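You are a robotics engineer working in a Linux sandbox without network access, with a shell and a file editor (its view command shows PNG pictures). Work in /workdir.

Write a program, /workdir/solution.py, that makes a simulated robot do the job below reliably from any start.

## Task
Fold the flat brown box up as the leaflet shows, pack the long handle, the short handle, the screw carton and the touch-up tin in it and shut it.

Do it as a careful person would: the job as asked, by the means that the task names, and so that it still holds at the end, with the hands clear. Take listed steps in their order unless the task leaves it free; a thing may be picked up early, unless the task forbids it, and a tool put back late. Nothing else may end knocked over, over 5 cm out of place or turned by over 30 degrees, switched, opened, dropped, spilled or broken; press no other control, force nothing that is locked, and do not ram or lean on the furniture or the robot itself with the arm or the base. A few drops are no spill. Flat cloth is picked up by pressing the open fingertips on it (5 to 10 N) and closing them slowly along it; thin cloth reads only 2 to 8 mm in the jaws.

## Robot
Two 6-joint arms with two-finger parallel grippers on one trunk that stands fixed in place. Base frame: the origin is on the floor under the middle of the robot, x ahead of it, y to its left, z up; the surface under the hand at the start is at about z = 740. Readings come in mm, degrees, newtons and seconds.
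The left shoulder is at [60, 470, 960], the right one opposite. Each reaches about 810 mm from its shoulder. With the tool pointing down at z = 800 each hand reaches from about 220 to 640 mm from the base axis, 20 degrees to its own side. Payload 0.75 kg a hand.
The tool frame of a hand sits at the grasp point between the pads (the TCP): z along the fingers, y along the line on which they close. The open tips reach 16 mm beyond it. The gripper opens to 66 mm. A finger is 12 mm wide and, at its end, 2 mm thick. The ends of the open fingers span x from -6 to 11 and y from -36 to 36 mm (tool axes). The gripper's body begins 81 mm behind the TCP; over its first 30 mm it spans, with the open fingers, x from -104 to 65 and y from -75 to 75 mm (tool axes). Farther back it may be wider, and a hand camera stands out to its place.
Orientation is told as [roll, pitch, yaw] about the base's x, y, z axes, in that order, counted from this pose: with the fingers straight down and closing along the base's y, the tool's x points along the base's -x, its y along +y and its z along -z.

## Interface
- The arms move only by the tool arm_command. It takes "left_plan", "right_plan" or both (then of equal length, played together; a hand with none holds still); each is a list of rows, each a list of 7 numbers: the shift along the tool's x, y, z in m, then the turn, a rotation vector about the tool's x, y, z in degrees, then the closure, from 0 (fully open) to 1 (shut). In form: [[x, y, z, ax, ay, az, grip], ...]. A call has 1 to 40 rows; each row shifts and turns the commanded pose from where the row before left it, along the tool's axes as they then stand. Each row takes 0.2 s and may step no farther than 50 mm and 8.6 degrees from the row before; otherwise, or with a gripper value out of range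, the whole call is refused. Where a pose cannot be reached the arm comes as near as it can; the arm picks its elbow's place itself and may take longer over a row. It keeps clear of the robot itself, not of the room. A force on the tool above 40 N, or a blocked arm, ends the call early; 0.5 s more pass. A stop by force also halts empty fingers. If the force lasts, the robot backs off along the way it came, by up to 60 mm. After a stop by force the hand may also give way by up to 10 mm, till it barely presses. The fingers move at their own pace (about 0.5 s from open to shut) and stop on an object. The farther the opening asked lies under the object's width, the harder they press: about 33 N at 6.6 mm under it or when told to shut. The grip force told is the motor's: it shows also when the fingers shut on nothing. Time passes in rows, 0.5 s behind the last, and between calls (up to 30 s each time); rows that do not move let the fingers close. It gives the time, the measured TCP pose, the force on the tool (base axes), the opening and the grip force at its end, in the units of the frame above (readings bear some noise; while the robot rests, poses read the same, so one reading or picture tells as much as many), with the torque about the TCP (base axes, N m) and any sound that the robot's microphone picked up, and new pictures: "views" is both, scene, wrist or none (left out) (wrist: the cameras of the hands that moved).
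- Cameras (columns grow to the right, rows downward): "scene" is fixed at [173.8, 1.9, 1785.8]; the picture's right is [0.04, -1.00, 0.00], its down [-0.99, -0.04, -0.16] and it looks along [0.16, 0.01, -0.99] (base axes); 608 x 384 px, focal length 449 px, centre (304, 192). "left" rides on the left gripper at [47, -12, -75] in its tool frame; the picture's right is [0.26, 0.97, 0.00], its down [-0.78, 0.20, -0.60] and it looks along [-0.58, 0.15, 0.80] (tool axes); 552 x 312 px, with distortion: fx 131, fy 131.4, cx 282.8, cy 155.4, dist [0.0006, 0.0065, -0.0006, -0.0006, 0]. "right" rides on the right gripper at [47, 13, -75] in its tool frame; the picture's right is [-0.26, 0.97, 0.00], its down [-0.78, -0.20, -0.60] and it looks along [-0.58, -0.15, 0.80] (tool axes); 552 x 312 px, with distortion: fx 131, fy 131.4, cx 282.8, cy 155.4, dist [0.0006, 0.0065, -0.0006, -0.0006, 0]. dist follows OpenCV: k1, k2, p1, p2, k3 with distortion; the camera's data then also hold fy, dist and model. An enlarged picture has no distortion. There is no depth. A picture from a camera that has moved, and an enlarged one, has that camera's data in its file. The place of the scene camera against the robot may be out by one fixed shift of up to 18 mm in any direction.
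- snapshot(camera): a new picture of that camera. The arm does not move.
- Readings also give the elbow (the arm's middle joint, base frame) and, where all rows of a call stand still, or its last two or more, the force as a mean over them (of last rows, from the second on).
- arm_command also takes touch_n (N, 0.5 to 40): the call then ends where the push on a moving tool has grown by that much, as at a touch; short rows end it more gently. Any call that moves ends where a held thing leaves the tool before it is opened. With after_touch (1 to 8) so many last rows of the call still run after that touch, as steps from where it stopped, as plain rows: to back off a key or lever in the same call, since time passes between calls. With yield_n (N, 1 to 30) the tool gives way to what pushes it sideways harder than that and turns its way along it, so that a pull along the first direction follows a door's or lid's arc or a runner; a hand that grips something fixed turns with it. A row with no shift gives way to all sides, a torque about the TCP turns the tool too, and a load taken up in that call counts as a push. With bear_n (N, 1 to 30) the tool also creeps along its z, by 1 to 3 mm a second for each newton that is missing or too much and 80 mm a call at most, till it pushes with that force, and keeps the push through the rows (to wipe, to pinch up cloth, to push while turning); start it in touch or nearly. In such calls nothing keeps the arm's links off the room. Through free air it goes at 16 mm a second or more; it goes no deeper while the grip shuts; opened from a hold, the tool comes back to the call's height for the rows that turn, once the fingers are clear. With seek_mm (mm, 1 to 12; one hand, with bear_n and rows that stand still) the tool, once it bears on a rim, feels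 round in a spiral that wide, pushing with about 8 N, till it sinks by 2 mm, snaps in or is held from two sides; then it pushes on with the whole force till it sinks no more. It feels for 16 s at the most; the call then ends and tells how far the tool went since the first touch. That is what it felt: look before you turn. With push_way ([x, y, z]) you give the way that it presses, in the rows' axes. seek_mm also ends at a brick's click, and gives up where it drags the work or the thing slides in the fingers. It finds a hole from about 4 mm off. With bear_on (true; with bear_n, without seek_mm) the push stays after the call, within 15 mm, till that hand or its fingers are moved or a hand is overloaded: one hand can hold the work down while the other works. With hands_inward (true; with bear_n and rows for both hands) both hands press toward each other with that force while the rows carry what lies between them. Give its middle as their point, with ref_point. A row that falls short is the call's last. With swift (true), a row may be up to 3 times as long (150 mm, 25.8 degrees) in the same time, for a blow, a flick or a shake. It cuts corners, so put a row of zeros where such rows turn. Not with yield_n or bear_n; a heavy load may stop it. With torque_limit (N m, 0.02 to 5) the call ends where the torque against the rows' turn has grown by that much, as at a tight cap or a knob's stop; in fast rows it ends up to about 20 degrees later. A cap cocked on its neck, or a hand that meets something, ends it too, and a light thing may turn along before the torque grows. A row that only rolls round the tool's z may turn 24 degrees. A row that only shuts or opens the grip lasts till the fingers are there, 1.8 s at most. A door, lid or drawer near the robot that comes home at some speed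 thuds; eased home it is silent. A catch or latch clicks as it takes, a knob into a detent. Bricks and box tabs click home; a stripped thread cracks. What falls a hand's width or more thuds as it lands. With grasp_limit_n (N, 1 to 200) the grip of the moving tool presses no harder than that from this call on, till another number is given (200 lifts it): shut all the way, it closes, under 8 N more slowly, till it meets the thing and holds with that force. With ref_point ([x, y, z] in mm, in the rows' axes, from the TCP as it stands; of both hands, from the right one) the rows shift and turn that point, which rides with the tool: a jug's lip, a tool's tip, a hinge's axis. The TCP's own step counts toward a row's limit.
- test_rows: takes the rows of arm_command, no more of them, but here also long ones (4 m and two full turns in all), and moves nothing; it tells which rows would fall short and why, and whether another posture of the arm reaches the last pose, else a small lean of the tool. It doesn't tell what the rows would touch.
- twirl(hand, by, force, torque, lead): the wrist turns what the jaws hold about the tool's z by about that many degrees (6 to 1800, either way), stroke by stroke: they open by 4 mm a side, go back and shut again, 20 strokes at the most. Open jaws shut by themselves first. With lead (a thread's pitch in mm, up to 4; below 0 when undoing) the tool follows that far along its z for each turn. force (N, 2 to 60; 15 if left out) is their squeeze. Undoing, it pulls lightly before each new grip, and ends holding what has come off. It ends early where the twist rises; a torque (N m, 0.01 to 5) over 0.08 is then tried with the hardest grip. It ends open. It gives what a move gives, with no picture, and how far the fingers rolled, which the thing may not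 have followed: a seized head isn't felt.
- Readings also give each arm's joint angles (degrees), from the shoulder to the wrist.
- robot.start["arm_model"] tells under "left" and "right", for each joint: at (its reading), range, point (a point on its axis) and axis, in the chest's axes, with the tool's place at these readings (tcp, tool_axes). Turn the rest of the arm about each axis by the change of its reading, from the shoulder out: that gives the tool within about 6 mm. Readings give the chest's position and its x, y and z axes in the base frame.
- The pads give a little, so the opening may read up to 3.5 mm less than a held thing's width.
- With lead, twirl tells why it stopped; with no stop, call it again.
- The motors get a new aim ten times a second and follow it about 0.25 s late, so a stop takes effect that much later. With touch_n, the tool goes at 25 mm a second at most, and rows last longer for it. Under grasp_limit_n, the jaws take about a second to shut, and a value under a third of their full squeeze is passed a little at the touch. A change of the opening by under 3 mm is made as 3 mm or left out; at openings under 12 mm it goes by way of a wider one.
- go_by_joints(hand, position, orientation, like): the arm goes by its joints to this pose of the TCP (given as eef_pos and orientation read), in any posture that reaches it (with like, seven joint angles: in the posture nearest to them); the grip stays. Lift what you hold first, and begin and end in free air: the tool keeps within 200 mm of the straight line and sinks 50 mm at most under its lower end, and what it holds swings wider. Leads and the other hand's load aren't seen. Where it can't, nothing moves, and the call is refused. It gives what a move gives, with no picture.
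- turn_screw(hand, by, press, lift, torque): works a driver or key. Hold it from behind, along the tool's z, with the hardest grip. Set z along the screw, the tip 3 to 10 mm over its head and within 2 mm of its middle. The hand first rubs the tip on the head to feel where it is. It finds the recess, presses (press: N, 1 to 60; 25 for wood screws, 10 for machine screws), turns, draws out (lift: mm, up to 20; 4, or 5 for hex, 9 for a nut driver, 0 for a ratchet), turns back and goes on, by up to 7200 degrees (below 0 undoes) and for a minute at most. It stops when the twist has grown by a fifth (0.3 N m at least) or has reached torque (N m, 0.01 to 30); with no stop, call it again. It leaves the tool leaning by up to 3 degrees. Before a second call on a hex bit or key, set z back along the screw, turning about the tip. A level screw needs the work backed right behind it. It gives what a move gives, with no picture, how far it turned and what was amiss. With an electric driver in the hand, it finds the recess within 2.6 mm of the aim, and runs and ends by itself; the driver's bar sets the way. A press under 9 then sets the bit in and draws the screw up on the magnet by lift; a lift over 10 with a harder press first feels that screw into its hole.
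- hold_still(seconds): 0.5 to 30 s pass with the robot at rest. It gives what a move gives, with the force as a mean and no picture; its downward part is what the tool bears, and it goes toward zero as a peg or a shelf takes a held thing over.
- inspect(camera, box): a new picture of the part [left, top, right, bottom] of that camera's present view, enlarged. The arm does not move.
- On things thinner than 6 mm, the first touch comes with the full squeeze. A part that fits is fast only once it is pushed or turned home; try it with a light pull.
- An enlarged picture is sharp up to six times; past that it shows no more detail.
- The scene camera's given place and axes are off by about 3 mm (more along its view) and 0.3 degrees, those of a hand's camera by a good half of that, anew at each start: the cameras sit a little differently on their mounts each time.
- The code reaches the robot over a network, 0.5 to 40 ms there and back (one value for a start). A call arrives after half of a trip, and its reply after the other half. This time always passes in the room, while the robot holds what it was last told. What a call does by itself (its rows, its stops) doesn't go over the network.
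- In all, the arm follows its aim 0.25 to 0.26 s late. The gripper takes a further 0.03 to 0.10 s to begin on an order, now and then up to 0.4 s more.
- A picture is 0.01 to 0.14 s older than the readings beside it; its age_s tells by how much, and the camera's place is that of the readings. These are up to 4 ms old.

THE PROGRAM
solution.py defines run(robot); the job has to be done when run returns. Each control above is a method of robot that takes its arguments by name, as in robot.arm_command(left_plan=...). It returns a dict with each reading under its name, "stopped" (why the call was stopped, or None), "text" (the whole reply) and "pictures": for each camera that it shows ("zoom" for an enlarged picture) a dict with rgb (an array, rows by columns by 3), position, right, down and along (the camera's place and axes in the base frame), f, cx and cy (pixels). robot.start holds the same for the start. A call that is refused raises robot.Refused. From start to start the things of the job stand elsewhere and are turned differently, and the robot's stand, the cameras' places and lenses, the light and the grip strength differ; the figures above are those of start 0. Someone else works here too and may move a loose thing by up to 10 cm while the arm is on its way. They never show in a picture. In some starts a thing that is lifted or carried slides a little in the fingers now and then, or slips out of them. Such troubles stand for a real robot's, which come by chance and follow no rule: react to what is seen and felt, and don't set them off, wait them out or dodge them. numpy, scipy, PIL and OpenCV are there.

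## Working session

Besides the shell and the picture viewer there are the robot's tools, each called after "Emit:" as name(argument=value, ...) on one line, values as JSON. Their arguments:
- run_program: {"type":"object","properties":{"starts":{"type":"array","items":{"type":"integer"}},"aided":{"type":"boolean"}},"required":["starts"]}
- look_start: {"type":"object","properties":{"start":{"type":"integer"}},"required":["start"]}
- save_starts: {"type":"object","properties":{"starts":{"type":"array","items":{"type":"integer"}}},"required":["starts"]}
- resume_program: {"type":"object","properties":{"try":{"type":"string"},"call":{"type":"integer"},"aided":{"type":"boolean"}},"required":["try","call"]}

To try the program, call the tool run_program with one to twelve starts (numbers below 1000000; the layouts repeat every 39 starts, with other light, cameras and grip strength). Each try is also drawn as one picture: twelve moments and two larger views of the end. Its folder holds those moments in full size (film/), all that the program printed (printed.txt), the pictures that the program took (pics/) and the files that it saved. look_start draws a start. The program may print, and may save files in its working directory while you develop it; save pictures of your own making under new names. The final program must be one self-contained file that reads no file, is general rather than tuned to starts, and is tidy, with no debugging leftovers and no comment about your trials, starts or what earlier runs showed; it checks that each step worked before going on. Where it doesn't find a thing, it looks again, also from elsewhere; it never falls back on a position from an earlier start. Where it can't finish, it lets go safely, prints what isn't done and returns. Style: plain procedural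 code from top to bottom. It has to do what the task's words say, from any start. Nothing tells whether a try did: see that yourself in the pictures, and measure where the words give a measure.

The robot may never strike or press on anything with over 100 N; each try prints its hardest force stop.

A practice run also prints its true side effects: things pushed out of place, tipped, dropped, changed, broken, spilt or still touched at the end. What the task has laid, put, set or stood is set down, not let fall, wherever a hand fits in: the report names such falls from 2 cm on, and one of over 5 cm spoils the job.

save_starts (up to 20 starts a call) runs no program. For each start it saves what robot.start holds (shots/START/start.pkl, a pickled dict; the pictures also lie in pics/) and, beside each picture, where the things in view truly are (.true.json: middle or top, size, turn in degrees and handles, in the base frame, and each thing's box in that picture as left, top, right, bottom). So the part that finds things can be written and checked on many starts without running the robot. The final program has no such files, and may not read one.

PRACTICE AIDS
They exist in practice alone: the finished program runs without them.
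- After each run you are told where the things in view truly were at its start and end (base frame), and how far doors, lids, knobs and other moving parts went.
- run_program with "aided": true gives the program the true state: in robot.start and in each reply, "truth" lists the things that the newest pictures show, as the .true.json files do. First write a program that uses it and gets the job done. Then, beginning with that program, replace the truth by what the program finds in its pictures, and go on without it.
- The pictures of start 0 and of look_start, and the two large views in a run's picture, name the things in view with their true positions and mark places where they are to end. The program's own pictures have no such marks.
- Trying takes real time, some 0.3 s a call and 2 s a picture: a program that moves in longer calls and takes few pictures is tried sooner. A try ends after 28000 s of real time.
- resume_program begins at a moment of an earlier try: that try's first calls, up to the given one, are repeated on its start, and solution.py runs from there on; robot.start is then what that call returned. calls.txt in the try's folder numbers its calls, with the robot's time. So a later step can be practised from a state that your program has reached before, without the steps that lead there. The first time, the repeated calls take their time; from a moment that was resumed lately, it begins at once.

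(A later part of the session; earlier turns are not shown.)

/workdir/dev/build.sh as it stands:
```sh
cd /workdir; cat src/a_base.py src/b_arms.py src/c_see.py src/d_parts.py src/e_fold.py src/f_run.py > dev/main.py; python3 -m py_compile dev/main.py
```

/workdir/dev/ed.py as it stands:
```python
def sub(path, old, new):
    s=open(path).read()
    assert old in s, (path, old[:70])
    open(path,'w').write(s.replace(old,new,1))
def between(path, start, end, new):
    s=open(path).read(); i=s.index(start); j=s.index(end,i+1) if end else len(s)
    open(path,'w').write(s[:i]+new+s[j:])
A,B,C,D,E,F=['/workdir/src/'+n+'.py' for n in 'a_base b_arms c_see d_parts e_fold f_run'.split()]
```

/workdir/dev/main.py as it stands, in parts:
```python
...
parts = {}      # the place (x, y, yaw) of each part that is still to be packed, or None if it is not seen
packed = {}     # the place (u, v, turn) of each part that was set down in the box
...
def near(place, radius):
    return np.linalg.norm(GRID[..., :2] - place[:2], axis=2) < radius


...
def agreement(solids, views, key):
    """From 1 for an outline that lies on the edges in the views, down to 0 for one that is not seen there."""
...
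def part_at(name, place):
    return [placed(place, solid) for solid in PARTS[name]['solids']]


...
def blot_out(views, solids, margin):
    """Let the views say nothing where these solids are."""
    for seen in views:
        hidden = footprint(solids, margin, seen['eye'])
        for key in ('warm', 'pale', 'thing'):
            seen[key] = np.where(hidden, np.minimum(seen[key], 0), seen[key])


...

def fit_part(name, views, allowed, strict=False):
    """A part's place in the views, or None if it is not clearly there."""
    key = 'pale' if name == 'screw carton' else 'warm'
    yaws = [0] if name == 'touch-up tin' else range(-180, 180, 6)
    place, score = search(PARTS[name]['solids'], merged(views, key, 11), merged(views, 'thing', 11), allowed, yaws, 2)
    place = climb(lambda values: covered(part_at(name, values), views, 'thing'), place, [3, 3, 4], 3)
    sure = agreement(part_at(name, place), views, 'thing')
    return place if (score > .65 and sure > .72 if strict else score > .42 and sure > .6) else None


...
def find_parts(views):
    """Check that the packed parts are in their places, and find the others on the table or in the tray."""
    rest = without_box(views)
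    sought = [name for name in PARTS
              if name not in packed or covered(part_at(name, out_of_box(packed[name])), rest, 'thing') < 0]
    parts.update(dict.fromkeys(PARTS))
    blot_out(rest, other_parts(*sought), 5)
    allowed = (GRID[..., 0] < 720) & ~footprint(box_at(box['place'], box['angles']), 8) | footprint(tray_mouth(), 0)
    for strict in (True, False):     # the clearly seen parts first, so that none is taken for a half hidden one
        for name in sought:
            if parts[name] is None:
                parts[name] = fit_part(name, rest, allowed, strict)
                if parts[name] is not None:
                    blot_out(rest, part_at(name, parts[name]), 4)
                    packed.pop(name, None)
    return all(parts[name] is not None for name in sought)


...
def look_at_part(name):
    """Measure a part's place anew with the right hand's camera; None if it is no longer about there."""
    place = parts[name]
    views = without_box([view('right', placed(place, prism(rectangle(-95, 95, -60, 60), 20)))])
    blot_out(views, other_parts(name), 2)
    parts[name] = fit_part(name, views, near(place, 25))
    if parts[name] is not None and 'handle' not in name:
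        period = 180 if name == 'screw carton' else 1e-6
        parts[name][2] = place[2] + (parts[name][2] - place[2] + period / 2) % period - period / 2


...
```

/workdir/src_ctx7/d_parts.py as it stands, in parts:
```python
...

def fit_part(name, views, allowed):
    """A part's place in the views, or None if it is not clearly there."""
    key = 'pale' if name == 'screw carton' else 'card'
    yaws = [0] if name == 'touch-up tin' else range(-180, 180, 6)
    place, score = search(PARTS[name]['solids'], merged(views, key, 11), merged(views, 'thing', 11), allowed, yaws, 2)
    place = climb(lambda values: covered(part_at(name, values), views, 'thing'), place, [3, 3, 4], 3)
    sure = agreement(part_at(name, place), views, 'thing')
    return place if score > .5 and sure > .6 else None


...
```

```bash
cd /workdir; cat src/c_see.py
```

```text
# ---------------------------------------------------------------- pictures as maps of the table

CORNER = np.array([100, -540])      # maps have 1 mm cells, with x along the columns and y along the rows
GRID = np.dstack([*np.meshgrid(np.arange(100, 800), np.arange(-540, 720)), np.full((1260, 700), TABLE)])


def project(picture, rotation, eye, points):
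    """Pixels and depths of points, for a camera with these axes at eye."""
    seen = (points - eye) @ rotation
    depth = seen[..., 2]
    a, b = seen[..., 0] / np.maximum(depth, 1), seen[..., 1] / np.maximum(depth, 1)
    if picture.get('dist') is not None:
        k1, k2, p1, p2, k3 = picture['dist']
        square = a * a + b * b
        swell = 1 + square * (k1 + square * (k2 + square * k3))
        a, b = (a * swell + 2 * p1 * a * b + p2 * (square + 2 * a * a),
                b * swell + p1 * (square + 2 * b * b) + 2 * p2 * a * b)
    column, row = a * picture['f'] + picture['cx'], b * picture.get('fy', picture['f']) + picture['cy']
    return np.stack([column, row], -1), depth


def told_pose(picture):
    axes = np.array([picture[axis] for axis in ('right', 'down', 'along')]).T
    return rot(*rotvec(axes)), np.array(picture['position'])


def camera_pose(camera):
    """The axes and the position of a camera as it stands now."""
    if camera == 'scene':
        return state['scene']
    position, rotation = true_pose(camera, read_joints(camera))
    return rotation @ arms[camera]['camera axes'], position + rotation @ arms[camera]['camera']


def close_up(camera, points, pose=None):
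    """An enlarged picture of the part of a camera's view that holds these points."""
    lens = state['robot'].start['pictures'][camera]
    height, width = lens['rgb'].shape[:2]
    pixels = project(lens, *(pose or camera_pose(camera)), points)[0]
    low = np.clip(pixels.min(0), 0, [width - 60, height - 40])
    high = np.clip(pixels.max(0), low + [60, 40], [width, height])
    return state['robot'].inspect(camera=camera, box=[int(x) for x in (*low, *high)])['pictures']['zoom']


def on_table(layer, picture, rotation, eye, cells=GRID):
    """The values of a picture's layer at these cells of the table; 0 where they are out of view."""
    pixels, depth = project(picture, rotation, eye, cells)
    pixels = np.where(depth[..., None] > 20, np.clip(pixels - .5, -9, 9999), -9).astype(np.float32)
    return cv2.remap(layer, pixels, None, cv2.INTER_LINEAR)


def warmth_and_light(picture):
    """Warmth is about 0.25 for card and brass, 0.08 for white, grey and black, and 0 for the blue table."""
    rgb = cv2.GaussianBlur(picture['rgb'].astype(np.float32), (0, 0), .75)
    light = rgb.sum(-1)
    layers = np.dstack([(rgb[..., 0] - rgb[..., 2]) / (light + 15), light])
    for sample in (on_table(layers, picture, *told_pose(picture), GRID[40:1150:4, 185:400:4]), layers):
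        bluish = sample[(sample[..., 0] < .03) & (sample[..., 1] > 120), 0]
        if len(bluish) > 100:
            return layers[..., 0] - np.percentile(bluish, 35), light
    return layers[..., 0] + .06, light


def yellowness(picture):
    """About 0.035 more for brass than for card."""
    red, green, blue = cv2.split(cv2.GaussianBlur(picture['rgb'].astype(np.float32), (0, 0), 1))
    return (green - (red + blue) / 2) / (red + green + blue + 15)


def near(place, radius):
    return np.linalg.norm(GRID[..., :2] - place[:2], axis=2) < radius


def distance_to(mask):
    return cv2.distanceTransform((~mask).astype(np.uint8), cv2.DIST_L2, 3)


def grown(mask, by):
    return distance_to(mask) <= by


def shrunk(mask, by):
    return ~grown(~mask, by)


def map_of(picture, rotation, eye):
    """A picture laid onto the table, as maps of the evidence for (+) or against (-) each kind of surface.

    Card, warm and pale things, paper and any thing are told from the bare table; brass and colourless ones from card.
    """
    layers = np.dstack([*warmth_and_light(picture), yellowness(picture)])
    warmth, light, yellow = cv2.split(on_table(layers, picture, rotation, eye))
    distance = np.linalg.norm(GRID - eye, axis=2)
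    weight = np.clip(picture['f'] * (eye[2] - TABLE) / distance ** 2, 0, 1) * np.clip((light - 60) / 50, 0, 1)
    stripe = (warmth < -.13) & (light > 60)     # the deep blue band on the screw carton
    blue = (warmth < .04) & (light > 90) & ~stripe
    share = cv2.blur(blue.astype(np.float32), (91, 91))
    usual = (cv2.blur(light * blue, (91, 91)) + .02 * np.median(light[blue] if blue.any() else 250)) / (share + .02)
    pale = np.clip((light / usual - 1.35) / .2, -1, 1)
    grey = grown(shrunk(~blue & (warmth < .16), 2.5), 4)
    warm = np.clip((warmth - .13) / .07, -1, 1) * ~grey
    white = shrunk(grown(shrunk((pale > 0) & (warmth < .16) | stripe, 1), 8), 7)
    thing = np.where(white, 1, np.maximum(warm, pale * (pale > 0) - (pale <= 0)))
    on_card = yellow[warm * weight > .1]
    brass = np.clip((cv2.blur(yellow, (3, 3)) - (np.percentile(on_card, 45) if on_card.size else 0)) / .008 - 2, -1, 1)
    card = warm * ~grown(shrunk((brass > 0) & (warm > 0), 3), 6)
    if eye[2] < TABLE + 600:    # from this low the robot hides nothing, so a faint blue is the table in shadow
        card -= grey * np.clip((.1 - warmth) / .04, 0, 1)
    maps = dict(card=card, warm=warm, thing=thing, brass=brass, pale=np.where(white, 1, -abs(warm)),
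                paper=np.where(white, 1, -1 * blue), colourless=np.clip((.16 - warmth) / .04, -1, 1))
    return dict({key: (value * weight).astype(np.float32) for key, value in maps.items()}, eye=eye, blue=blue & ~white)


def view(camera, points):
    """Take a close-up of these points and lay it onto the table."""
    return map_of(close_up(camera, points), *camera_pose(camera))


def silhouette(solids, eye, border=0):
    """What these solids hide of the table from eye, as a mask and the window of the map that it belongs to."""
    outlines = []
    for solid in solids:
        stretch = (eye[2] - TABLE) / np.maximum(eye[2] - solid[:, 2:], 40)
        outlines.append(eye[:2] + (solid[:, :2] - eye[:2]) * stretch - CORNER)
    corners, size = np.vstack(outlines), np.array(GRID.shape[1::-1])
    low = np.clip(corners.min(0) - border - 1, 0, size - 1).astype(int)
    high = np.clip(corners.max(0) + border + 2, low + 1, size).astype(int)
    mask = np.zeros((high - low)[::-1], np.uint8)
    for outline in outlines:
        cv2.fillConvexPoly(mask, cv2.convexHull(((outline - low) * 16).astype(np.int32)), 1, shift=4)
    return mask, np.s_[low[1]:high[1], low[0]:high[0]]


def footprint(solids, margin, eye=(0, 0, 1e6)):
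    """The silhouette of these solids with a margin round it, as a mask of the whole map."""
    whole = np.zeros(GRID.shape[:2], bool)
    if solids:
        mask, window = silhouette(solids, np.array(eye), margin)
        whole[window] = grown(mask > 0, margin)
    return whole


def covered(solids, views, key):
    """All the evidence that the solids' silhouettes cover."""
    total = 0
    for seen in views:
        mask, window = silhouette(solids, seen['eye'])
        total += cv2.mean(seen[key][window], mask)[0] * cv2.countNonZero(mask)
    return total


def agreement(solids, views, key):
    """From 1 for an outline that lies on the edges in the views, down to 0 for one that is not seen there."""
    support = seen_at_all = length = 0
    for seen in views:
        mask, window = silhouette(solids, seen['eye'], 9)
        inside = mask > 0
        for sign, band in ((1, shrunk(inside, 1.5) & ~shrunk(inside, 7)), (-1, grown(inside, 8) & ~grown(inside, 2.5))):
            support += sign * seen[key][window][band].sum()
            seen_at_all += abs(seen[key][window][band]).sum()
            length += band.sum() / len(views)
    return support / max(seen_at_all, .1 * length, 1)


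def climb(score, values, steps, halvings=4):
    """Improve the values one at a time, in ever finer steps."""
    values, steps = np.array(values, float), np.array(steps, float)
    best = score(values)
    for _ in range(halvings + 1):
        for _ in range(8):
            before = best
            for step in np.diag(steps):
                for sign in (1, -1):
                    while (trial := score(values + sign * step)) > best:
                        best, values = trial, values + sign * step
            if best == before:
                break
        steps /= 2
    return values


def merged(views, key, height):
    """The views' evidence as one map, for things at this height over the table."""
    total, weight = np.zeros(GRID.shape[:2], np.float32), 1e-6
    for seen in views:
        scale = 1 - height / (seen['eye'][2] - TABLE)
        shift = (seen['eye'][:2] - CORNER) * (1 - scale)
        layer = cv2.warpAffine(seen[key], np.array([[scale, 0, shift[0]], [0, scale, shift[1]]]), GRID.shape[1::-1])
        total, weight = total + layer, weight + abs(layer)
    return total / np.maximum(weight, .1)


def search(solids, inner, outer, allowed, yaws, cell):
    """The allowed place where the solids' footprint best covers one map and stands out from another; and how well."""
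    inner, outer, allowed = (cv2.resize(layer.astype(np.float32), None, fx=1 / cell, fy=1 / cell,
                                        interpolation=cv2.INTER_AREA) for layer in (inner, outer, allowed))
    reach = int((np.linalg.norm(np.vstack(solids)[:, :2], axis=1).max() + 16) / cell)
    best, place = -9, None
    for yaw in yaws:
        stamp = np.zeros((2 * reach + 1,) * 2, np.uint8)
        for solid in solids:
            outline = (solid @ rot(z=yaw).T)[:, :2] / cell + reach
            cv2.fillConvexPoly(stamp, cv2.convexHull((outline * 16).astype(np.int32)), 1, shift=4)
        ring = grown(stamp > 0, 14 / cell) & ~grown(stamp > 0, 5 / cell)
        inside = cv2.filter2D(inner, -1, stamp / stamp.sum(), borderType=cv2.BORDER_CONSTANT)
        clear = -cv2.filter2D(outer, -1, ring / ring.sum(), borderType=cv2.BORDER_CONSTANT)
        score = (inside + clear) / 4 + np.minimum(inside, clear) / 2
        _, top, _, spot = cv2.minMaxLoc(np.where(allowed > .5, score, -2))
        if top > best:
            best, place = top, np.array([*(CORNER + (np.array(spot) + .5) * cell - .5), yaw])
    return place, best


# ---------------------------------------------------------------- finding the box

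def box_at(place, angles):
    return [placed(place, solid) for solid in box_solids(angles)]


def fit_box(views, place, free=(), changed=()):
    """The place and the angles that best explain the views, and how well.

    The free panels may be a little off their believed angles; the changed ones and the ears may stand anywhere.
    """
    believed = np.array([box['angles'][name] for name in free])
    least = np.array([-45 if name.endswith(' ear') else 0 for name in free])
    most = np.array([93 if name in ('back wall', 'lid', 'front wall') else 150 for name in free])

    def score(values):
        beyond = values[3:] - np.clip(values[3:], least, most)
        doubt = np.minimum(((values[3:] - believed) / 10) ** 2, 9).sum() + 20 * abs(beyond).sum()
        angles = dict(box['angles'], **dict(zip(free, values[3:])))
        return covered(box_at(values[:3], angles), views, 'card') - 12 * doubt

    values = np.r_[climb(lambda moved: score(np.r_[moved, believed]), place, [4, 4, 1], 1), believed]
    for group in (changed, *([name] for name in free if name.endswith(' ear'))):
        trials = np.array([values])
        for index in map(free.index, group):
            angles = np.arange(least[index], most[index], 6 * len(group))
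            trials = np.repeat(trials, len(angles), 0)
            trials[:, 3 + index] = np.resize(angles, len(trials))
        values = max([values, *trials], key=score)
    values = climb(score, values, [2, 2, .6] + [6] * len(free), 3)
    angles = dict(box['angles'], **dict(zip(free, values[3:])))
    return values[:3], angles, agreement(box_at(values[:3], angles), views, 'card')


def search_box(views, allowed, yaw):
    """The allowed place, turned by up to 90 degrees from this yaw, where the box is most likely to be."""
    card = merged(views, 'card', 0)
    return search(box_solids(box['angles']), card, card, allowed, yaw + np.arange(-90, 90, 3), 4)[0]


def search_nearby(views):
    return search_box(views, near(box['place'], 160), box['place'][2])


def table_corners(x0, x1, y0, y1):
    return placed((0, 0, 0), prism(rectangle(x0, x1, y0, y1), 30))


def viewpoint(hand, x, y, height, lean):
    """A waypoint for looking down from this height over the table, toward the other hand's side."""
    s = SIDE[hand]
    return waypoint([x, y, height], rot(x=-s * lean) @ rot(z=-s * 90) @ DOWN, gap=66, place=(0, 0, 0))


def stand_aside():
    go(**{hand: [viewpoint(hand, 330, s * 380, 230, 0)] for hand, s in SIDE.items()})


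def find_blank():
    """Find the flat box anywhere on the table and either way round, with more cameras from more sides if need be."""
    views = []
    stand_aside()
    for y, lean, least in ((None, 0, .8), (330, 10, .7), (150, 25, .6)):
        if y is not None:
            go(left=[viewpoint('left', 380, y, 300, lean)] * 2)
            views.append(view('left', table_corners(110, 680, -220, 700)))
        views.append(view('scene', table_corners(110, 680, -220, 700)))
        fits = [fit_box(views, search_box(views, GRID[..., 0] < 620, yaw)) for yaw in (0, 180)]
        place, _, sure = max(fits, key=lambda fit: fit[2])
        if sure > least:
            box['place'] = place
            return
    raise Trouble('the flat box was not found')


def stand_back(farther=0):
    """Take both hands to where their cameras look down at the box from its two ends."""
    x, y = np.clip(box['place'][:2], [350, -90], [410, 230])
    beyond = 330 if box['angles']['front wall'] > 60 and y < 0 else 230
    goals = {'left': viewpoint('left', x, y + beyond + farther, 220, 30),
             'right': viewpoint('right', x, min(y, 100) - 170 - farther, 220, 36)}
    try:
        go(*[[goal] for goal in goals.values()], turn=8)
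    except Trouble:
        let_go()
        state['adrift'] = True
    if state['adrift']:
        for hand, goal in goals.items():
            swing(hand, *goal[:2])
        go(*[[goal] for goal in goals.values()])
        state['adrift'] = False


def views_of_box(cameras, margin):
    corners = np.vstack(box_at(box['place'], box['angles']))
    around = np.vstack([corners + [dx, dy, 0] for dx in (-margin, margin) for dy in (-margin, margin)])
    return [view(camera, around) for camera in cameras]


def look_at_box(*changed):
    """Measure where the box is and how its panels stand; changed names the panels that were just worked on."""
    free = [name for name, (parent, *_) in PANELS.items()
            if name in changed or box['angles'][name] > 3 or name.endswith(' ear') and box['angles'][parent] > 30]
    for farther, margin, least in ((0, 45, .75), (70, 150, .7), (140, 150, .6)):
        stand_back(farther)
        views = views_of_box(('scene', 'left', 'right'), margin)
        place = search_nearby(views) if farther else box['place']
        place, angles, sure = fit_box(views, place, free, changed)
        if sure > least:
            box.update(place=place, angles={**angles, **ROLLED} if angles['front wall'] > LATCHED else angles)
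            return
    raise Trouble('the box was not found again')


def glance_at_box():
    """The box's place, as well as it can be seen while the right hand is busy over it."""
    views = views_of_box(('scene', 'left'), 110)
    place, _, sure = fit_box(views, box['place'])
    return place if sure > .75 else fit_box(views, search_nearby(views))[0]


# ---------------------------------------------------------------- calibrating hands and cameras on the flat box

def blank_marks():
    """Marks (point, normal, tangent) on the flat box's outer edge and on its dark slits."""
    flat = footprint(box_at((450, 0, 0), dict.fromkeys(PANELS, 0)), 0)
    edge = []
    for name, (*_, shape) in PANELS.items():
        outline = shape[len(shape) // 2:]
        for start, end in zip(outline, np.roll(outline, -1, 0)):
            length = np.linalg.norm(end - start)
            normal = np.cross(end - start, [0, 0, 1]) / length
            normal *= np.sign(normal @ (start - outline.mean(0)))
            for point in np.linspace(start, end, 2 * max(1, int(length / 4)) + 1)[1::2]:
                column, row = np.round((point + 5 * normal)[:2] + [450, 0] - CORNER).astype(int)
                if not flat[row, column] and not (name == 'inner wall' and 35 < abs(point[0]) < 76):
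                    edge.append((point, normal, (end - start) / length))
    slits = [((s * u, -84.75, 2.2), (0, 1, 0), (1, 0, 0)) for s in END for u in range(40, 72, 3)]
    slits += [((s * 102.5, v, 2.5), (1, 0, 0), (0, 1, 0)) for s in END for v in range(96, 136, 4)]
    return np.array(edge), np.array(slits)


EDGE, SLITS = blank_marks()


def profiles(picture, rotation, eye, marks, layers, reach):
    """For the marks in view: which they are, their pixels, their normals there and the layers sampled along these."""
    points, normals, tangents = marks.transpose(1, 0, 2)
    pixels, depth = project(picture, rotation, eye, points)
    tangent = project(picture, rotation, eye, points + tangents)[0] - pixels
    normal = tangent[:, ::-1] * [1, -1] / (np.linalg.norm(tangent, axis=1, keepdims=True) + 1e-9)
    normal *= np.sign(((project(picture, rotation, eye, points + normals)[0] - pixels) * normal).sum(1, keepdims=True))
    shown = (depth > 20) & (pixels > 4).all(1) & (pixels < np.array(layers[0].shape[::-1]) - 4).all(1)
    spots = pixels[shown, None] + np.arange(-reach, reach + .1, .5)[:, None] * normal[shown, None] - .5
    samples = [map_coordinates(layer, [spots[..., 1], spots[..., 0]], order=1, mode='nearest') for layer in layers]
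    return points[shown], pixels[shown], normal[shown], *samples


def peaks(response, least):
    """For each row of half-pixel samples: how far its peak lies from the middle, and whether it is a clear one."""
    rows, top = np.arange(len(response)), response.argmax(1)
    inner = np.clip(top, 1, response.shape[1] - 2)
    before, at, after = (response[rows, inner + k] for k in (-1, 0, 1))
    vertex = (before - after) / np.minimum(before - 2 * at + after, -1e-6) / 2
    offset = (inner + vertex - (response.shape[1] - 1) / 2) / 2
    return offset[:, None], (at > least) & (top == inner)


def locate_camera(picture, rotation, eye, reaches, loose=5):
    """Refine a camera's pose in the box frame on the flat box's edges. Gives the pose and its spread, or None."""
    layers = warmth_and_light(picture)
    change = np.zeros(6)
    for reach in reaches:
        pose = rot(*change[3:]) @ rotation, eye + change[:3]
        marks = EDGE.copy()
        facing = ((pose[1] - EDGE[:, 0]) * EDGE[:, 1]).sum(1) > 0
        marks[facing, 0, 2] = .5    # an edge that faces the camera shows its foot
        points, pixels, normals, warmth, light = profiles(picture, *pose, marks, layers, reach + 3)
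        plausible = (warmth[:, :-12] > .17) & (warmth[:, 12:] < .07) & (light[:, 12:] > 100)
        offset, clear = peaks((warmth[:, 4:-8] - warmth[:, 8:-4]) * plausible, .05)
        found = [(points[clear], (pixels + offset * normals)[clear], normals[clear])]
        if reach <= 6:
            points, pixels, normals, warmth, light = profiles(picture, *pose, SLITS, layers, 8)
            beside = np.minimum(light[:, :1], light[:, -1:])
            dark = np.maximum(.85 * beside - light, 0)
            clear = (warmth[:, 0] > .17) & (warmth[:, -1] > .17) & (dark > .15 * beside).any(1)
            offset = dark @ np.arange(-8, 8.1, .5)[:, None] / (dark.sum(1, keepdims=True) + 1e-6)
            found.append((points[clear], (pixels + offset * normals)[clear], normals[clear]))
        points, targets, normals = (np.vstack(column) for column in zip(*found))
        if len(points) < 15:
            return None

        def misfit(values):
            pixels = project(picture, rot(*values[3:]) @ rotation, eye + values[:3], points)[0]
            off, soft = ((pixels - targets) * normals).sum(1), max(.4, reach / 8)
            return np.r_[soft * np.arcsinh(off / soft), values[:3] / 30, values[3:] / loose]

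        fit = least_squares(misfit, change, max_nfev=20)
        change = fit.x
    if (abs(fit.fun) < .7).sum() < 70:
        return None
    return rot(*change[3:]) @ rotation, eye + change[:3], np.sqrt(np.diag(np.linalg.inv(fit.jac.T @ fit.jac)))


def locate_mount(hand):
    """Find where a hand's camera truly sits from the edges of the open fingertips in its picture."""
    arm, marks = arms[hand], []
    for s in (-1, 1):
        y = s * gap_of(hand) / 2
        for start, direction, normal, spots in (((-2, y, 16), (1, 0, 0), (0, 0, 1), np.linspace(1.5, 8.2, 8)),
                                                ((-2, y, 16), (-.141, 0, -1), (-1, -s, 0), np.linspace(3, 30, 14)),
                                                ((7.7, y + s * 3.16, 16), (.205, s * .431, -1), (1, s, 0),
                                                 np.linspace(3, 30, 14))):
            marks += [(start + spot * np.array(direction), normal, direction) for spot in spots]
    marks, axes, told = np.array(marks), arm['camera axes'], arm['camera']
    picture = close_up(hand, np.array([(x, y, 16) for x in (-22, 42) for y in (-55, 55)]), (axes, told))
    light = cv2.GaussianBlur(picture['rgb'].max(2).astype(np.float32), (0, 0), 1)
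    for reach in (20, 10, 5, 3):
        points, pixels, normals, samples = profiles(picture, axes, arm['camera'], marks, [light], reach + 2)
        offset, clear = peaks(samples[:, 4:] - samples[:, :-4], 10)

        def misfit(eye):
            off = project(picture, axes, eye, points)[0] - pixels - offset * normals
            return np.r_[(off * normals).sum(1)[clear], (eye - told) / 10]

        arm['camera'] = least_squares(misfit, arm['camera'], loss='cauchy', f_scale=reach / 5).x
    arm['mount'] = arm['camera']


def photograph_blank(hand, middle, higher):
    """Pictures of the flat box from many postures of the wrist, each with the joints' readings."""
    s, shots = SIDE[hand], []
    for dx, dy, z, yaw, outward, sideways in (
            (0, 60, 130, 45, 10, 0), (20, 0, 90, -10, 25, 10), (0, 30, 90, 90, 20, 25), (30, 40, 80, 140, 25, 20),
            (-30, 20, 100, 100, 20, -25), (-20, -30, 70, 60, 33, 0), (-30, 80, 140, 0, -5, 5)):
        position = np.array([middle[0] + dx, middle[1] + s * dy, TABLE + z + higher])
        bearing = np.degrees(np.arctan2(*(position - shoulder(hand))[1::-1]))
        rotation = rot(z=bearing) @ rot(s * sideways, -outward) @ rot(z=-s * yaw - bearing) @ DOWN
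        go(**{hand: [(position, rotation, 66, np.zeros(3))] * 2}, turn=8, views='wrist')
        shots.append((hand, read_joints(hand), state['reply']['pictures'][hand]))
        if 'mount' not in arms[hand] and len(shots) == 6:
            locate_mount(hand)
    go(**{hand: [stay(hand, rise=60), viewpoint(hand, 330, s * 380, 230, 0)]}, turn=8)
    return shots


def calibrate(higher=0):
    """Find the joints' offsets, the cameras' true poses and the flat box's place, so that all pictures agree."""
    def seen_from_above():
        stand_aside()
        return fit_box([view('scene', table_corners(110, 680, -220, 700))], box['place'])[0]

    find_blank()
    before = seen_from_above()
    x, y = np.clip(box['place'][0], 340, 420), box['place'][1]
    shots = photograph_blank('left', (x, np.clip(y, 10, 170)), higher)
    shots += photograph_blank('right', (x - 20, np.clip(y - 70, -60, 30)), higher)
    if abs(seen_from_above() - before).max() > 6:      # the box was moved meanwhile
        return False
    start = np.r_[box['place'], *[np.r_[arms[hand]['offsets'], arms[hand]['camera']] for hand in SIDE]]
    prior = np.r_[box['place'], *[np.r_[np.zeros(6), arms[hand]['mount']] for hand in SIDE]]
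    spread = np.array([20, 20, 3] + ([1.5, 1.5, 1.5, 3, 3, 3] + [.5] * 3) * 2)

    def camera_in_box(values, hand, joints):
        own = values[3:12] if hand == 'left' else values[12:]
        position, rotation = forward(hand, joints + own[:6])
        return (rot(z=-values[2]) @ rotation @ arms[hand]['camera axes'],
                relative(values[:3], position + rotation @ own[6:]))

    def misfit(values):
        terms = [(values - prior) / spread]
        for hand, joints, (rotation, eye, loose) in located:
            axes, position = camera_in_box(values, hand, joints)
            terms += [(position - eye) / (.3 + loose[:3].max() / 2),
                      rotvec(axes @ rotation.T) / (.1 + loose[3:].max() / 2)]
        return np.concatenate(terms)

    for reaches in ((28, 18, 10, 6, 4, 3), (12, 6, 4, 3), (6, 4, 3)):
        located = [(hand, joints, locate_camera(picture, *camera_in_box(start, hand, joints), reaches))
                   for hand, joints, picture in shots]
        located = [shot for shot in located if shot[2]]
        fit = least_squares(misfit, start, loss='cauchy', f_scale=1.5)
        start = fit.x
    good = [hand for (hand, *_), off in zip(located, fit.fun[21:].reshape(-1, 6)) if abs(off).max() < 4]
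    if min(good.count(hand) for hand in SIDE) < 3:
        return False
    box['place'] = fit.x[:3]
    for hand, own in zip(SIDE, fit.x[3:].reshape(2, 9)):
        arms[hand].update(offsets=own[:6], camera=own[6:])
    calibrate_scene()
    return True


def calibrate_scene():
    """Correct the scene camera's pose, so that it sees the flat box where the hands' cameras do."""
    place = box['place']
    rotation, eye = told_pose(state['robot'].start['pictures']['scene'])
    picture = close_up('scene', placed(place, prism(rectangle(-185, 185, -230, 390), 0)))
    seen = [map_of(picture, rotation, eye)]
    flat = box_at(place, box['angles'])
    x, y = climb(lambda shift: covered([solid + [*shift, 0] for solid in flat], seen, 'card'), [0, 0], [8, 8])
    eye = eye - [x, y, 0]
    pose = locate_camera(picture, rot(z=-place[2]) @ rotation, relative(place, eye), (10, 6, 4, 3), loose=.2)
    state['scene'] = (rot(z=place[2]) @ pose[0], placed(place, pose[1])) if pose else (rotation, eye)
```

```bash
cd /workdir; cp -r src src_ctx15; cat > /tmp/e1.py <<'EOF'
from ed import *
sub(D, '''def fit_part(name, views, allowed, strict=False):
    """A part's place in the views, or None if it is not clearly there."""
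''', '''def fit_part(name, views, allowed):
    """A part's likeliest place in the views, how well it stands out there and how well its outline agrees."""
''')
sub(D, '''    sure = agreement(part_at(name, place), views, 'thing')
    return place if (score > .65 and sure > .72 if strict else score > .42 and sure > .6) else None
''', '''    return place, score, agreement(part_at(name, place), views, 'thing')
''')
sub(D, '''    for strict in (True, False):     # the clearly seen parts first, so that none is taken for a half hidden one
        for name in sought:
            if parts[name] is None:
                parts[name] = fit_part(name, rest, allowed, strict)
                if parts[name] is not None:
                    blot_out(rest, part_at(name, parts[name]), 4)
                    packed.pop(name, None)
''', '''    for least in ((.65, .72), (.42, .6)):   # the clearly seen parts first, so that none is taken for a half hidden one
        for name in [name for name in sought if parts[name] is None]:
            place, *marks = fit_part(name, rest, allowed)
            if np.greater(marks, least).all():
                parts[name] = place
                blot_out(rest, part_at(name, place), 4)
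                packed.pop(name, None)
''')
sub(D, '''    parts[name] = fit_part(name, views, near(place, 25))
    if parts[name] is not None and 'handle' not in name:
        period = 180 if name == 'screw carton' else 1e-6
        parts[name][2] = place[2] + (parts[name][2] - place[2] + period / 2) % period - period / 2
''', '''    found, score, sure = fit_part(name, views, near(place, 25))
    if 'handle' not in name:
        period = 180 if name == 'screw carton' else 1e-6
        found[2] = place[2] + (found[2] - place[2] + period / 2) % period - period / 2
    parts[name] = found if sure > .6 and score * sure > .26 else None     # in deep shadow a part stands out little
''')
EOF
PYTHONPATH=dev python3 /tmp/e1.py && sh dev/build.sh; awk 'length>120' dev/main.py; cat dev/showpart.py; cat dev/sol.sh; grep -n "fit_part" dev/*.py | grep -v main.py
```

```text
"showpart.py run call: the close look at a part"
import sys,pickle; sys.path.insert(0,'/workdir/dev')
from harness import *
import cv2,glob
m=load_main(); run=sys.argv[1]; D=pickle.load(open(f'/workdir/runs/{run}/data.pkl','rb')); tiles=[]
for n in map(int,sys.argv[2:]):
    i=[k for k,r in enumerate(D) if r['n']==n and r['kind']=='look_at_part'][0]; r=D[i]; name=r['args'][0]
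    m.box.update(r['before']); m.parts.update(D[i-1]['parts']); place=m.parts[name]
    pic,R,eye=r['shots'][0]; V=m.without_box([m.map_of(pic,R,eye)]); m.blot_out(V,m.other_parts(name),2)
    key='pale' if 'carton' in name else 'warm'; yaws=[0] if 'tin' in name else range(-180,180,6)
    p,sc=m.search(m.PARTS[name]['solids'],m.merged(V,key,11),m.merged(V,'thing',11),m.near(place,25),yaws,2)
    print(n,place,p,round(sc,2),round(m.agreement(m.part_at(name,p),V,'thing'),2),round(m.agreement(m.part_at(name,place),V,'thing'),2))
    im=cv2.resize(pic['rgb'],(500,int(500*pic['rgb'].shape[0]/pic['rgb'].shape[1]))); c=V[0]['thing']; g=np.dstack([128+127*np.clip(c,-1,1)]*3).astype(np.uint8)
    cv2.drawContours(g,cv2.findContours(m.footprint(m.part_at(name,place),0,eye).astype(np.uint8),cv2.RETR_LIST,cv2.CHAIN_APPROX_NONE)[0],-1,(255,0,0),1)
    x,y=(place[:2]-m.CORNER).astype(int); g=np.pad(g,((125,125),(125,125),(0,0)))[y:y+250,x:x+250]
    tiles.append(np.vstack([np.pad(im,((0,max(0,450-im.shape[0])),(0,0),(0,0)))[:450],cv2.resize(g,(500,500))]))
cv2.imwrite('/workdir/dev/refit.png',np.hstack(tiles)[...,::-1])
#!/bin/sh
# usage: sol.sh "python statements" [resume-ck]
R=None; [ -n "$2" ] && R="'/workdir/$2'"
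sh /workdir/dev/build.sh
cat > /workdir/solution.py <<EOT
import sys; sys.path.insert(0,'/workdir/dev')
from harness import *
def run(robot):
    m,P=setup(robot,resume=$R)
    def job():
        $1
    guarded(m,job)
EOT
dev/partscore.py:9:    se,ag,fp=m.search,m.agreement,m.fit_part; last={}
dev/partscore.py:15:    m.search,m.agreement,m.fit_part=se2,ag2,fp2
dev/surre.py:16:            p=m.fit_part(n,views,allowed); T=d['T'][n]; t+=f" {n[:5]} {m.sc:.2f}/{m.su:.2f} e{np.linalg.norm(m.pl[:2]-T['centre'][:2]):.0f}"
dev/surre.py:18:            m.fit_part(n,views,allowed); t+=f"({m.sc:.2f}/{m.su:.2f})"
```

```bash
cd /workdir; cat src/a_base.py src/b_arms.py
```

```text
"""Fold the flat mailer box, pack the two handles, the screw carton and the tin in it, and shut it.

Lengths are in mm, angles in degrees, forces in N. The box frame has its origin on the table under the
middle of the box's floor; u runs across the box, away from the robot, and v along it, toward the lid.

The card springs back by nearly half of any fold and is too thin to pinch off the table. So a panel is
first creased by holding it down and tipping the rest of the box up, and then folded well past its angle.
"""
import cv2
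import numpy as np
from scipy.ndimage import map_coordinates
from scipy.optimize import least_squares

TABLE = 740.0
SIDE = {'left': 1, 'right': -1}
END = {-1: 'near', 1: 'far'}
LATCHED = 67    # a front wall that is seen to stand steeper than this is latched; a loose one springs back farther

state = {}      # the robot, its last reply, the scene camera's pose and what is known of the table
arms = {}       # for each hand: its calibration, its aim and the pose last commanded
box = {}        # the box's place (x, y, yaw) and the angles of its panels
parts = {}      # the place (x, y, yaw) of each part that is still to be packed, or None if it is not seen
packed = {}     # the place (u, v, turn) of each part that was set down in the box


class Trouble(Exception):
    """A move or a step did not go as planned."""


# ---------------------------------------------------------------- geometry

def rot(x=0.0, y=0.0, z=0.0):
    """The rotation with this rotation vector."""
    return cv2.Rodrigues(np.radians(np.array([x, y, z], float)))[0]


def rotvec(rotation):
    return np.degrees(cv2.Rodrigues(np.ascontiguousarray(rotation))[0].ravel())


def cos_sin(angle):
    return np.cos(np.radians(angle)), np.sin(np.radians(angle))


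def placed(place, points):
    """Points of a thing that lies on the table at place (x, y, yaw), in the base frame."""
    return np.asarray(points, float) @ rot(z=place[2]).T + [place[0], place[1], TABLE]


def relative(place, points):
    """The reverse of placed."""
    return (np.asarray(points, float) - [place[0], place[1], TABLE]) @ rot(z=place[2])


def prism(outline, height):
    return np.array([(x, y, z) for z in (0, height) for x, y in outline], float)


def rectangle(x0, x1, y0, y1):
    return [(x0, y0), (x1, y0), (x1, y1), (x0, y1)]


# ---------------------------------------------------------------- the box and the parts

def cut_blank():
    """For each panel: its parent, a point on its hinge, the hinge's axis, and its shape as it lies flat."""
    panels = {}
    for name, parent, axis, (u0, v0), (u1, v1) in (
            ('floor', None, 0, (101.5, -91.5), (101.5, 91.5)),
            ('front wall', 'floor', -1, (102, -91.5), (102, -139.5)),
            ('wall top', 'front wall', -1, (98.3, -139.5), (98.3, -145.8)),
            ('inner wall', 'wall top', -1, (98.3, -145.8), (95.5, -191.8)),
            ('back wall', 'floor', 1, (101, 91.5), (101, 139.5)),
            ('lid', 'back wall', 1, (97, 139.5), (97, 311.7)),
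            ('flap', 'lid', 1, (91.3, 311.7), (80.3, 350.7))):
        panels[name] = (parent, (0, v0, 1.5), (axis, 0, 0), prism([(-u0, v0), (u0, v0), (u1, v1), (-u1, v1)], 3))
    for s, end in END.items():
        for name, parent, hinge, axis, outline in (
                ('side', 'floor', (101.5, 0), (0, -s, 0), rectangle(101.5, 148.7, -88.5, 88.5)),
                ('front ear', end + ' side', (0, -88.5), (-1, 0, 0),
                 [(104, -147.6), (136.7, -147.6), (146.7, -127.5), (146.7, -88.5), (104, -88.5)]),
                ('back ear', end + ' side', (0, 88.5), (1, 0, 0),
                 [(104, 88.5), (146.7, 88.5), (146.7, 123), (136.7, 143), (104, 143)]),
                ('wing', 'lid', (97, 0), (0, -s, 0),
                 [(97, 145.5), (104, 147), (113, 152.5), (121.5, 162), (129.5, 175), (136.3, 189), (136.3, 289),
                  (97, 304.5)])):
            panels[f'{end} {name}'] = (parent, (s * hinge[0], hinge[1], 1.5), axis,
                                       prism([(s * u, v) for u, v in outline], 3))
    return panels


def handle(length, slot, reach):
    end = length / 2
    blocks = [rectangle(-end, end, 4, 20), rectangle(-end, 16 - end, -20, 4), rectangle(end - 16, end, -20, 4)]
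    by_bar = [(x, 12, turn, 16) for x in (0, -14, 14) for turn in (0, 180)]
    by_post = [(x, -10, turn, 16) for x in (8 - end, end - 8) for turn in (90, -90)]
    return dict(solids=[prism(block, 16) for block in blocks], squeeze=25, reach=reach, slot=slot,
                grips=by_bar + by_post)


PANELS = cut_blank()
ROLLED = {'front wall': 90, 'wall top': 82, 'inner wall': 98, 'near front ear': 90, 'far front ear': 90}
MOUTH = np.array([(u, v, 50) for u, v in rectangle(-98, 98, -84, 86)])
LEAFLET = np.array([(x, y, z) for y in (-210, 210) for x, z in ((0, 0), (145, 265))])

# A grip is (x, y, turn of the jaws, width) in the part's frame, and a slot is (u, v) in the box.
# With the wrist farther out than reach, the shoulder is hardly strong enough to lift the part.
PARTS = {
    'long handle': handle(144, (0, 56), 535),
    'short handle': handle(96, (-27, 3), 570),
    'screw carton': dict(solids=[prism(rectangle(-28, 28, -17, 17), 20)], squeeze=10, reach=585, slot=(-20, -47),
                         grips=[(0, 0, 0, 34), (0, 0, 180, 34), (0, 0, 90, 56), (0, 0, -90, 56)]),
    'touch-up tin': dict(solids=[prism([18 * np.array(cos_sin(a)) for a in range(0, 360, 20)], 22)], squeeze=15,
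                         reach=585, slot=(56, -20), grips=[(0, 0, turn, 36) for turn in range(0, 360, 30)])}


def box_solids(angles):
    """The panels in the box frame, folded to these angles."""
    frames = {None: (np.eye(3), np.zeros(3))}
    solids = []
    for name, (parent, hinge, axis, shape) in PANELS.items():
        turn = rot(*np.multiply(axis, angles[name]))
        rotation, shift = frames[parent]
        frames[name] = rotation @ turn, rotation @ (hinge - turn @ hinge) + shift
        solids.append(shape @ frames[name][0].T + frames[name][1])
    return solids


# ---------------------------------------------------------------- the arms

DOWN = np.diag([-1.0, 1.0, -1.0])
FLANGE = rot(y=-90) @ DOWN
UPPER_ARM = np.array([59.55, 0, 300])
FOREARM, HAND = 300.0, 199.7
REACH = 587                                             # of the wrist, with the elbow still a little bent
LOWEST = np.array([-174, -103, 3, -174, -104, -174])
HIGHEST = np.array([174, 69, 177, 174, 125, 174])
STIFFNESS = np.array([130, 180, 350, 80, 200, 20.0])    # N m per radian
TRUNK = 'a hand would meet the trunk'


def shoulder(hand):
    return np.array([60, 470 * SIDE[hand], 960.0])


def wrist_of(hand, position, rotation):
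    """Where the wrist is for this pose of the tool, counted from the shoulder."""
    return position - HAND * rotation[:, 2] - shoulder(hand)


def lowest_corner(rotation, y=0):
    return np.array([np.interp(rotation[2, 0], [-.05, .05], [8, -2]), y, 16])


def leaning(hand, position, rotation):
    """The pose with the hand leaning about its fingertips toward its shoulder, as far as it must to reach."""
    tips = position + rotation @ lowest_corner(rotation)
    shoulder_stop = HIGHEST[1] + arms[hand]['offsets'][1] - .5
    for _ in range(35):
        wrist = wrist_of(hand, position, rotation)
        if np.linalg.norm(wrist) < REACH and inverse(hand, position, rotation)[1] < shoulder_stop:
            break
        rotation = rotation @ rot(y=np.sign(wrist @ rotation[:, 0]))
        position = tips - rotation @ lowest_corner(rotation)
    return position, rotation


def forward(hand, joints):
    """The TCP's position and rotation for six joint angles."""
    s = -SIDE[hand]
    waist = rot(z=s * joints[0])
    forearm = waist @ rot(y=joints[1] + joints[2] - 90)
    tool = forearm @ rot(x=s * joints[3]) @ rot(y=joints[4]) @ rot(x=s * joints[5]) @ FLANGE
    return shoulder(hand) + waist @ rot(y=joints[1]) @ UPPER_ARM + FOREARM * forearm[:, 0] + HAND * tool[:, 2], tool


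def inverse(hand, position, rotation):
    """The joint angles for a pose, elbow up, or None if it is too far."""
    s = -SIDE[hand]
    wrist = wrist_of(hand, position, rotation)
    upper, span = np.linalg.norm(UPPER_ARM), np.linalg.norm(wrist)
    if not 60 < span < upper + FOREARM - 1:
        return None
    waist, rise = np.degrees([np.arctan2(wrist[1], wrist[0]), np.arcsin(wrist[2] / span)])
    at_shoulder = np.degrees(np.arccos((upper ** 2 + span ** 2 - FOREARM ** 2) / (2 * upper * span)))
    pitch = np.degrees(np.arccos((FOREARM ** 2 + span ** 2 - upper ** 2) / (2 * FOREARM * span))) - rise
    lift = np.degrees(np.arctan2(UPPER_ARM[2], UPPER_ARM[0])) - rise - at_shoulder
    rest = (rot(z=waist) @ rot(y=pitch)).T @ rotation @ FLANGE.T
    roll, bend, twist = np.degrees([np.arctan2(rest[1, 0], -rest[2, 0]), np.arccos(np.clip(rest[0, 0], -1, 1)),
                                    np.arctan2(rest[0, 1], rest[0, 2])])
    return np.array([s * waist, lift, pitch + 90 - lift, s * roll, bend, s * twist])


def joints_for(hand, position, rotation):
    """What the motors have to read for the tool to be truly at this pose, or None if they cannot."""
    joints = inverse(hand, position, rotation)
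    if joints is None:
        return None
    joints = joints - arms[hand]['offsets']
    return joints if (joints > LOWEST).all() and (joints < HIGHEST).all() else None


def read_joints(hand):
    reply = state['reply']
    roll, pitch, yaw = reply[hand + '_orientation']
    return inverse(hand, np.array(reply[hand + '_eef_pos']), rot(z=yaw) @ rot(y=pitch) @ rot(x=roll) @ DOWN)


def true_pose(hand, joints):
    return forward(hand, joints + arms[hand]['offsets'])


def aim(hand):
    return true_pose(hand, arms[hand]['joints'])


def gap_of(hand):
    return state['reply'][hand + '_finger_gap']


def lag_of(hand):
    """How far the tool is from its aim, in the box's axes."""
    return (true_pose(hand, read_joints(hand))[0] - aim(hand)[0]) @ rot(z=box['place'][2])


def play_and_sag(joints):
    """By how much each soft joint trails its command, from friction and from the arm's weight."""
    (c, s), forearm = cos_sin(joints[1]), cos_sin(joints[1] + joints[2])[1]
    tool = forward('right', np.r_[0, joints[1:]])[1][0, 2]
    load = (UPPER_ARM[0] * c + UPPER_ARM[2] * s + 180 * forearm + 50 * tool) / 400
    return np.array([.19, .48 + .7 * load, .45, .2, .22, .2]), np.array([-.09, -1.5 * load, -.2, .28, -.23, -.08])


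def next_row(hand, joints, gap, push):
    """The row that brings the soft arm to these joint angles and makes it press with the force push."""
    arm = arms[hand]
    play, sag = play_and_sag(joints)
    strain = np.zeros(6)
    if push.any():
        here = forward(hand, joints)[0]
        levers = np.array([forward(hand, joints + .01 * unit)[0] - here for unit in np.eye(6)]) / np.radians(10)
        strain = np.degrees(levers @ push / STIFFNESS)
    lead = np.clip(arm['lead'] + 3 * (joints - arm['joints']) + 1.5 * (strain - arm['strain']), -play, play)
    position, rotation = forward(hand, joints + strain + lead + sag)
    start, axes = arm['command']
    shift, turn = (position - start) @ axes, rotvec(axes.T @ rotation)
    share = 1 / max(1, np.linalg.norm(shift) / 49, np.linalg.norm(turn) / 8.5)
    arm.update(joints=joints, gap=gap, push=push, strain=strain, lead=lead,
               command=(start + axes @ shift * share, axes @ rot(*turn * share)))
    return [float(x) for x in (*shift * share / 1000, *turn * share, np.clip(1 - gap / 66, 0, 1))]


def come_to_rest(hand, joints, command):
    arms[hand].update(joints=joints, command=command, lead=np.zeros(6), strain=np.zeros(6), push=np.zeros(3))


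def lay_track(ways, step, turn):
    """Cut the hands' ways into rows of (joints, gap, push); a hand whose way is shorter waits at its end."""
    last = {hand: (*aim(hand), arms[hand]['gap'], arms[hand]['push']) for hand in ways}
    track = []
    for i in range(max(len(way) for way in ways.values())):
        goal, ends, count = {}, {}, 1
        for hand, way in ways.items():
            position, rotation, gap, push = way[min(i, len(way) - 1)]
            goal[hand] = *leaning(hand, position, rotation), gap, push
            ends[hand] = [inverse(hand, *point[:2]) for point in (last[hand], goal[hand])]
            if ends[hand][1] is None:
                raise Trouble(f'the {hand} hand cannot reach that far')
            angle = np.linalg.norm(rotvec(last[hand][1].T @ goal[hand][1]))
            (_, _, elbow, _, _, twist), least = abs(ends[hand][1] - ends[hand][0]), np.minimum(*ends[hand])
            count = max(count, np.linalg.norm(goal[hand][0] - last[hand][0]) / step,
                        (angle if twist < 170 else twist + 60) / turn,
                        16 * elbow / max(least[2], 10),     # a nearly straight arm has to move gently
                        np.linalg.norm(goal[hand][3] - last[hand][3]) / 5 - .999)
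        for share in np.linspace(0, 1, int(np.ceil(count)) + 1)[1:]:
            track.append({})
            for hand in ways:
                position, gap, push = (last[hand][k] + (goal[hand][k] - last[hand][k]) * share for k in (0, 2, 3))
                rotation = forward(hand, ends[hand][0] + (ends[hand][1] - ends[hand][0]) * share)[1]
                joints = joints_for(hand, position, rotation)
                if joints is None:
                    raise Trouble(f'the {hand} hand cannot go that way')
                track[-1][hand] = joints, gap, push
        last = goal
    return track


def go(left=(), right=(), step=25, turn=6, rubbing=False, **options):
    """Lead the hands through their waypoints (position, rotation, gap, push).

    With rubbing, card is meant to slide through the jaws, so a stop for a thing leaving the tool is passed over.
    """
    ways = {hand: way for hand, way in (('left', left), ('right', right)) if way}
    track = lay_track(ways, step, turn)
    while track:
        rows = {hand + '_plan': [next_row(hand, *point[hand]) for point in track[:40]] for hand in ways}
        reply = state['reply'] = state['robot'].arm_command(**rows, **options)
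        stop, done = reply['stopped'], 40
        if stop or 'out of reach' in reply['text']:
            state['adrift'] = True
            for hand in SIDE:
                joints = read_joints(hand)
                come_to_rest(hand, joints, forward(hand, joints + play_and_sag(joints)[1]))
            if not (rubbing and stop and 'held thing' in stop):
                raise Trouble(stop or (TRUNK if "robot's body" in reply['text'] else 'a pose was out of reach'))
            done = min(max(1, int(stop.split()[3]) - 1), max(1, len(track) - 1))
        state['clicks'] += str(reply.get('heard')).count('click')
        track = track[done:]


def swing(hand, position, rotation):
    """Go to a pose in free air by the joints, which also makes the commanded pose known exactly."""
    joints = joints_for(hand, *leaning(hand, position, rotation))
    if joints is None:
        raise Trouble(f'the {hand} hand cannot reach that pose')
    position, rotation = forward(hand, joints)
    turned = rotation @ DOWN
    angles = np.degrees([np.arctan2(turned[2, 1], turned[2, 2]), -np.arcsin(turned[2, 0]),
                         np.arctan2(turned[1, 0], turned[0, 0])])
    state['reply'] = state['robot'].go_by_joints(hand=hand, position=position.tolist(), orientation=angles.tolist(),
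                                                 like=np.insert(joints, 2, 0).tolist())
    come_to_rest(hand, joints, (position, rotation))


def waypoint(point, rotation, finger=0, gap=0, push=(0, 0, 0), place=None):
    """The waypoint that puts a fingertip's lowest corner at a point; all is given in the frame of the box (or place).

    finger is 1 or -1 for the pad on that side of the tool's y, 0 for the middle between the pads.
    """
    place = box['place'] if place is None else place
    axes, position = rot(z=place[2]), point - rotation @ lowest_corner(rotation, finger * gap / 2)
    return placed(place, position), axes @ rotation, gap, axes @ push


def across(hand, point, tilt=0, lean=25, finger=0, gap=0, push=(0, 0, 0)):
    """A waypoint with the jaws closing along u. The hand tilts toward +u and leans toward its own shoulder."""
    s = SIDE[hand]
    return waypoint(point, rot(y=tilt) @ rot(x=-s * lean) @ rot(z=-s * 90) @ DOWN, s * finger, gap, push)


def along(point, tilt=0, finger=0, gap=0, push=(0, 0, 0)):
    """A waypoint with the jaws closing along v. The hand tilts toward +v."""
    return waypoint(point, rot(x=-tilt) @ DOWN, finger, gap, push)


def stay(hand, gap=None, push=(0, 0, 0), rise=0):
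    """A waypoint at the hand's present aim, or above it."""
    position, rotation = aim(hand)
    return position + [0, 0, rise], rotation, arms[hand]['gap'] if gap is None else gap, rot(z=box['place'][2]) @ push


def let_go():
    """After trouble: stop pressing, loosen whatever is held and take the hands straight up."""
    for loosen, rise in ((False, 0), (True, 0), (True, 30), (True, 30), (True, 40)):
        for hand in SIDE:
            holding = state['reply'][hand + '_grasp_force'] > 3 and gap_of(hand) > 1
            gap = min(66, gap_of(hand) + 20) if loosen and holding else arms[hand]['gap']
            if aim(hand)[0][2] < TABLE + 230:
                try:
                    go(**{hand: [stay(hand, gap, rise=rise)] * 2}, step=10, rubbing=True, grasp_limit_n=200)
                except Trouble as trouble:
                    print(f'While letting go: {trouble}')
```

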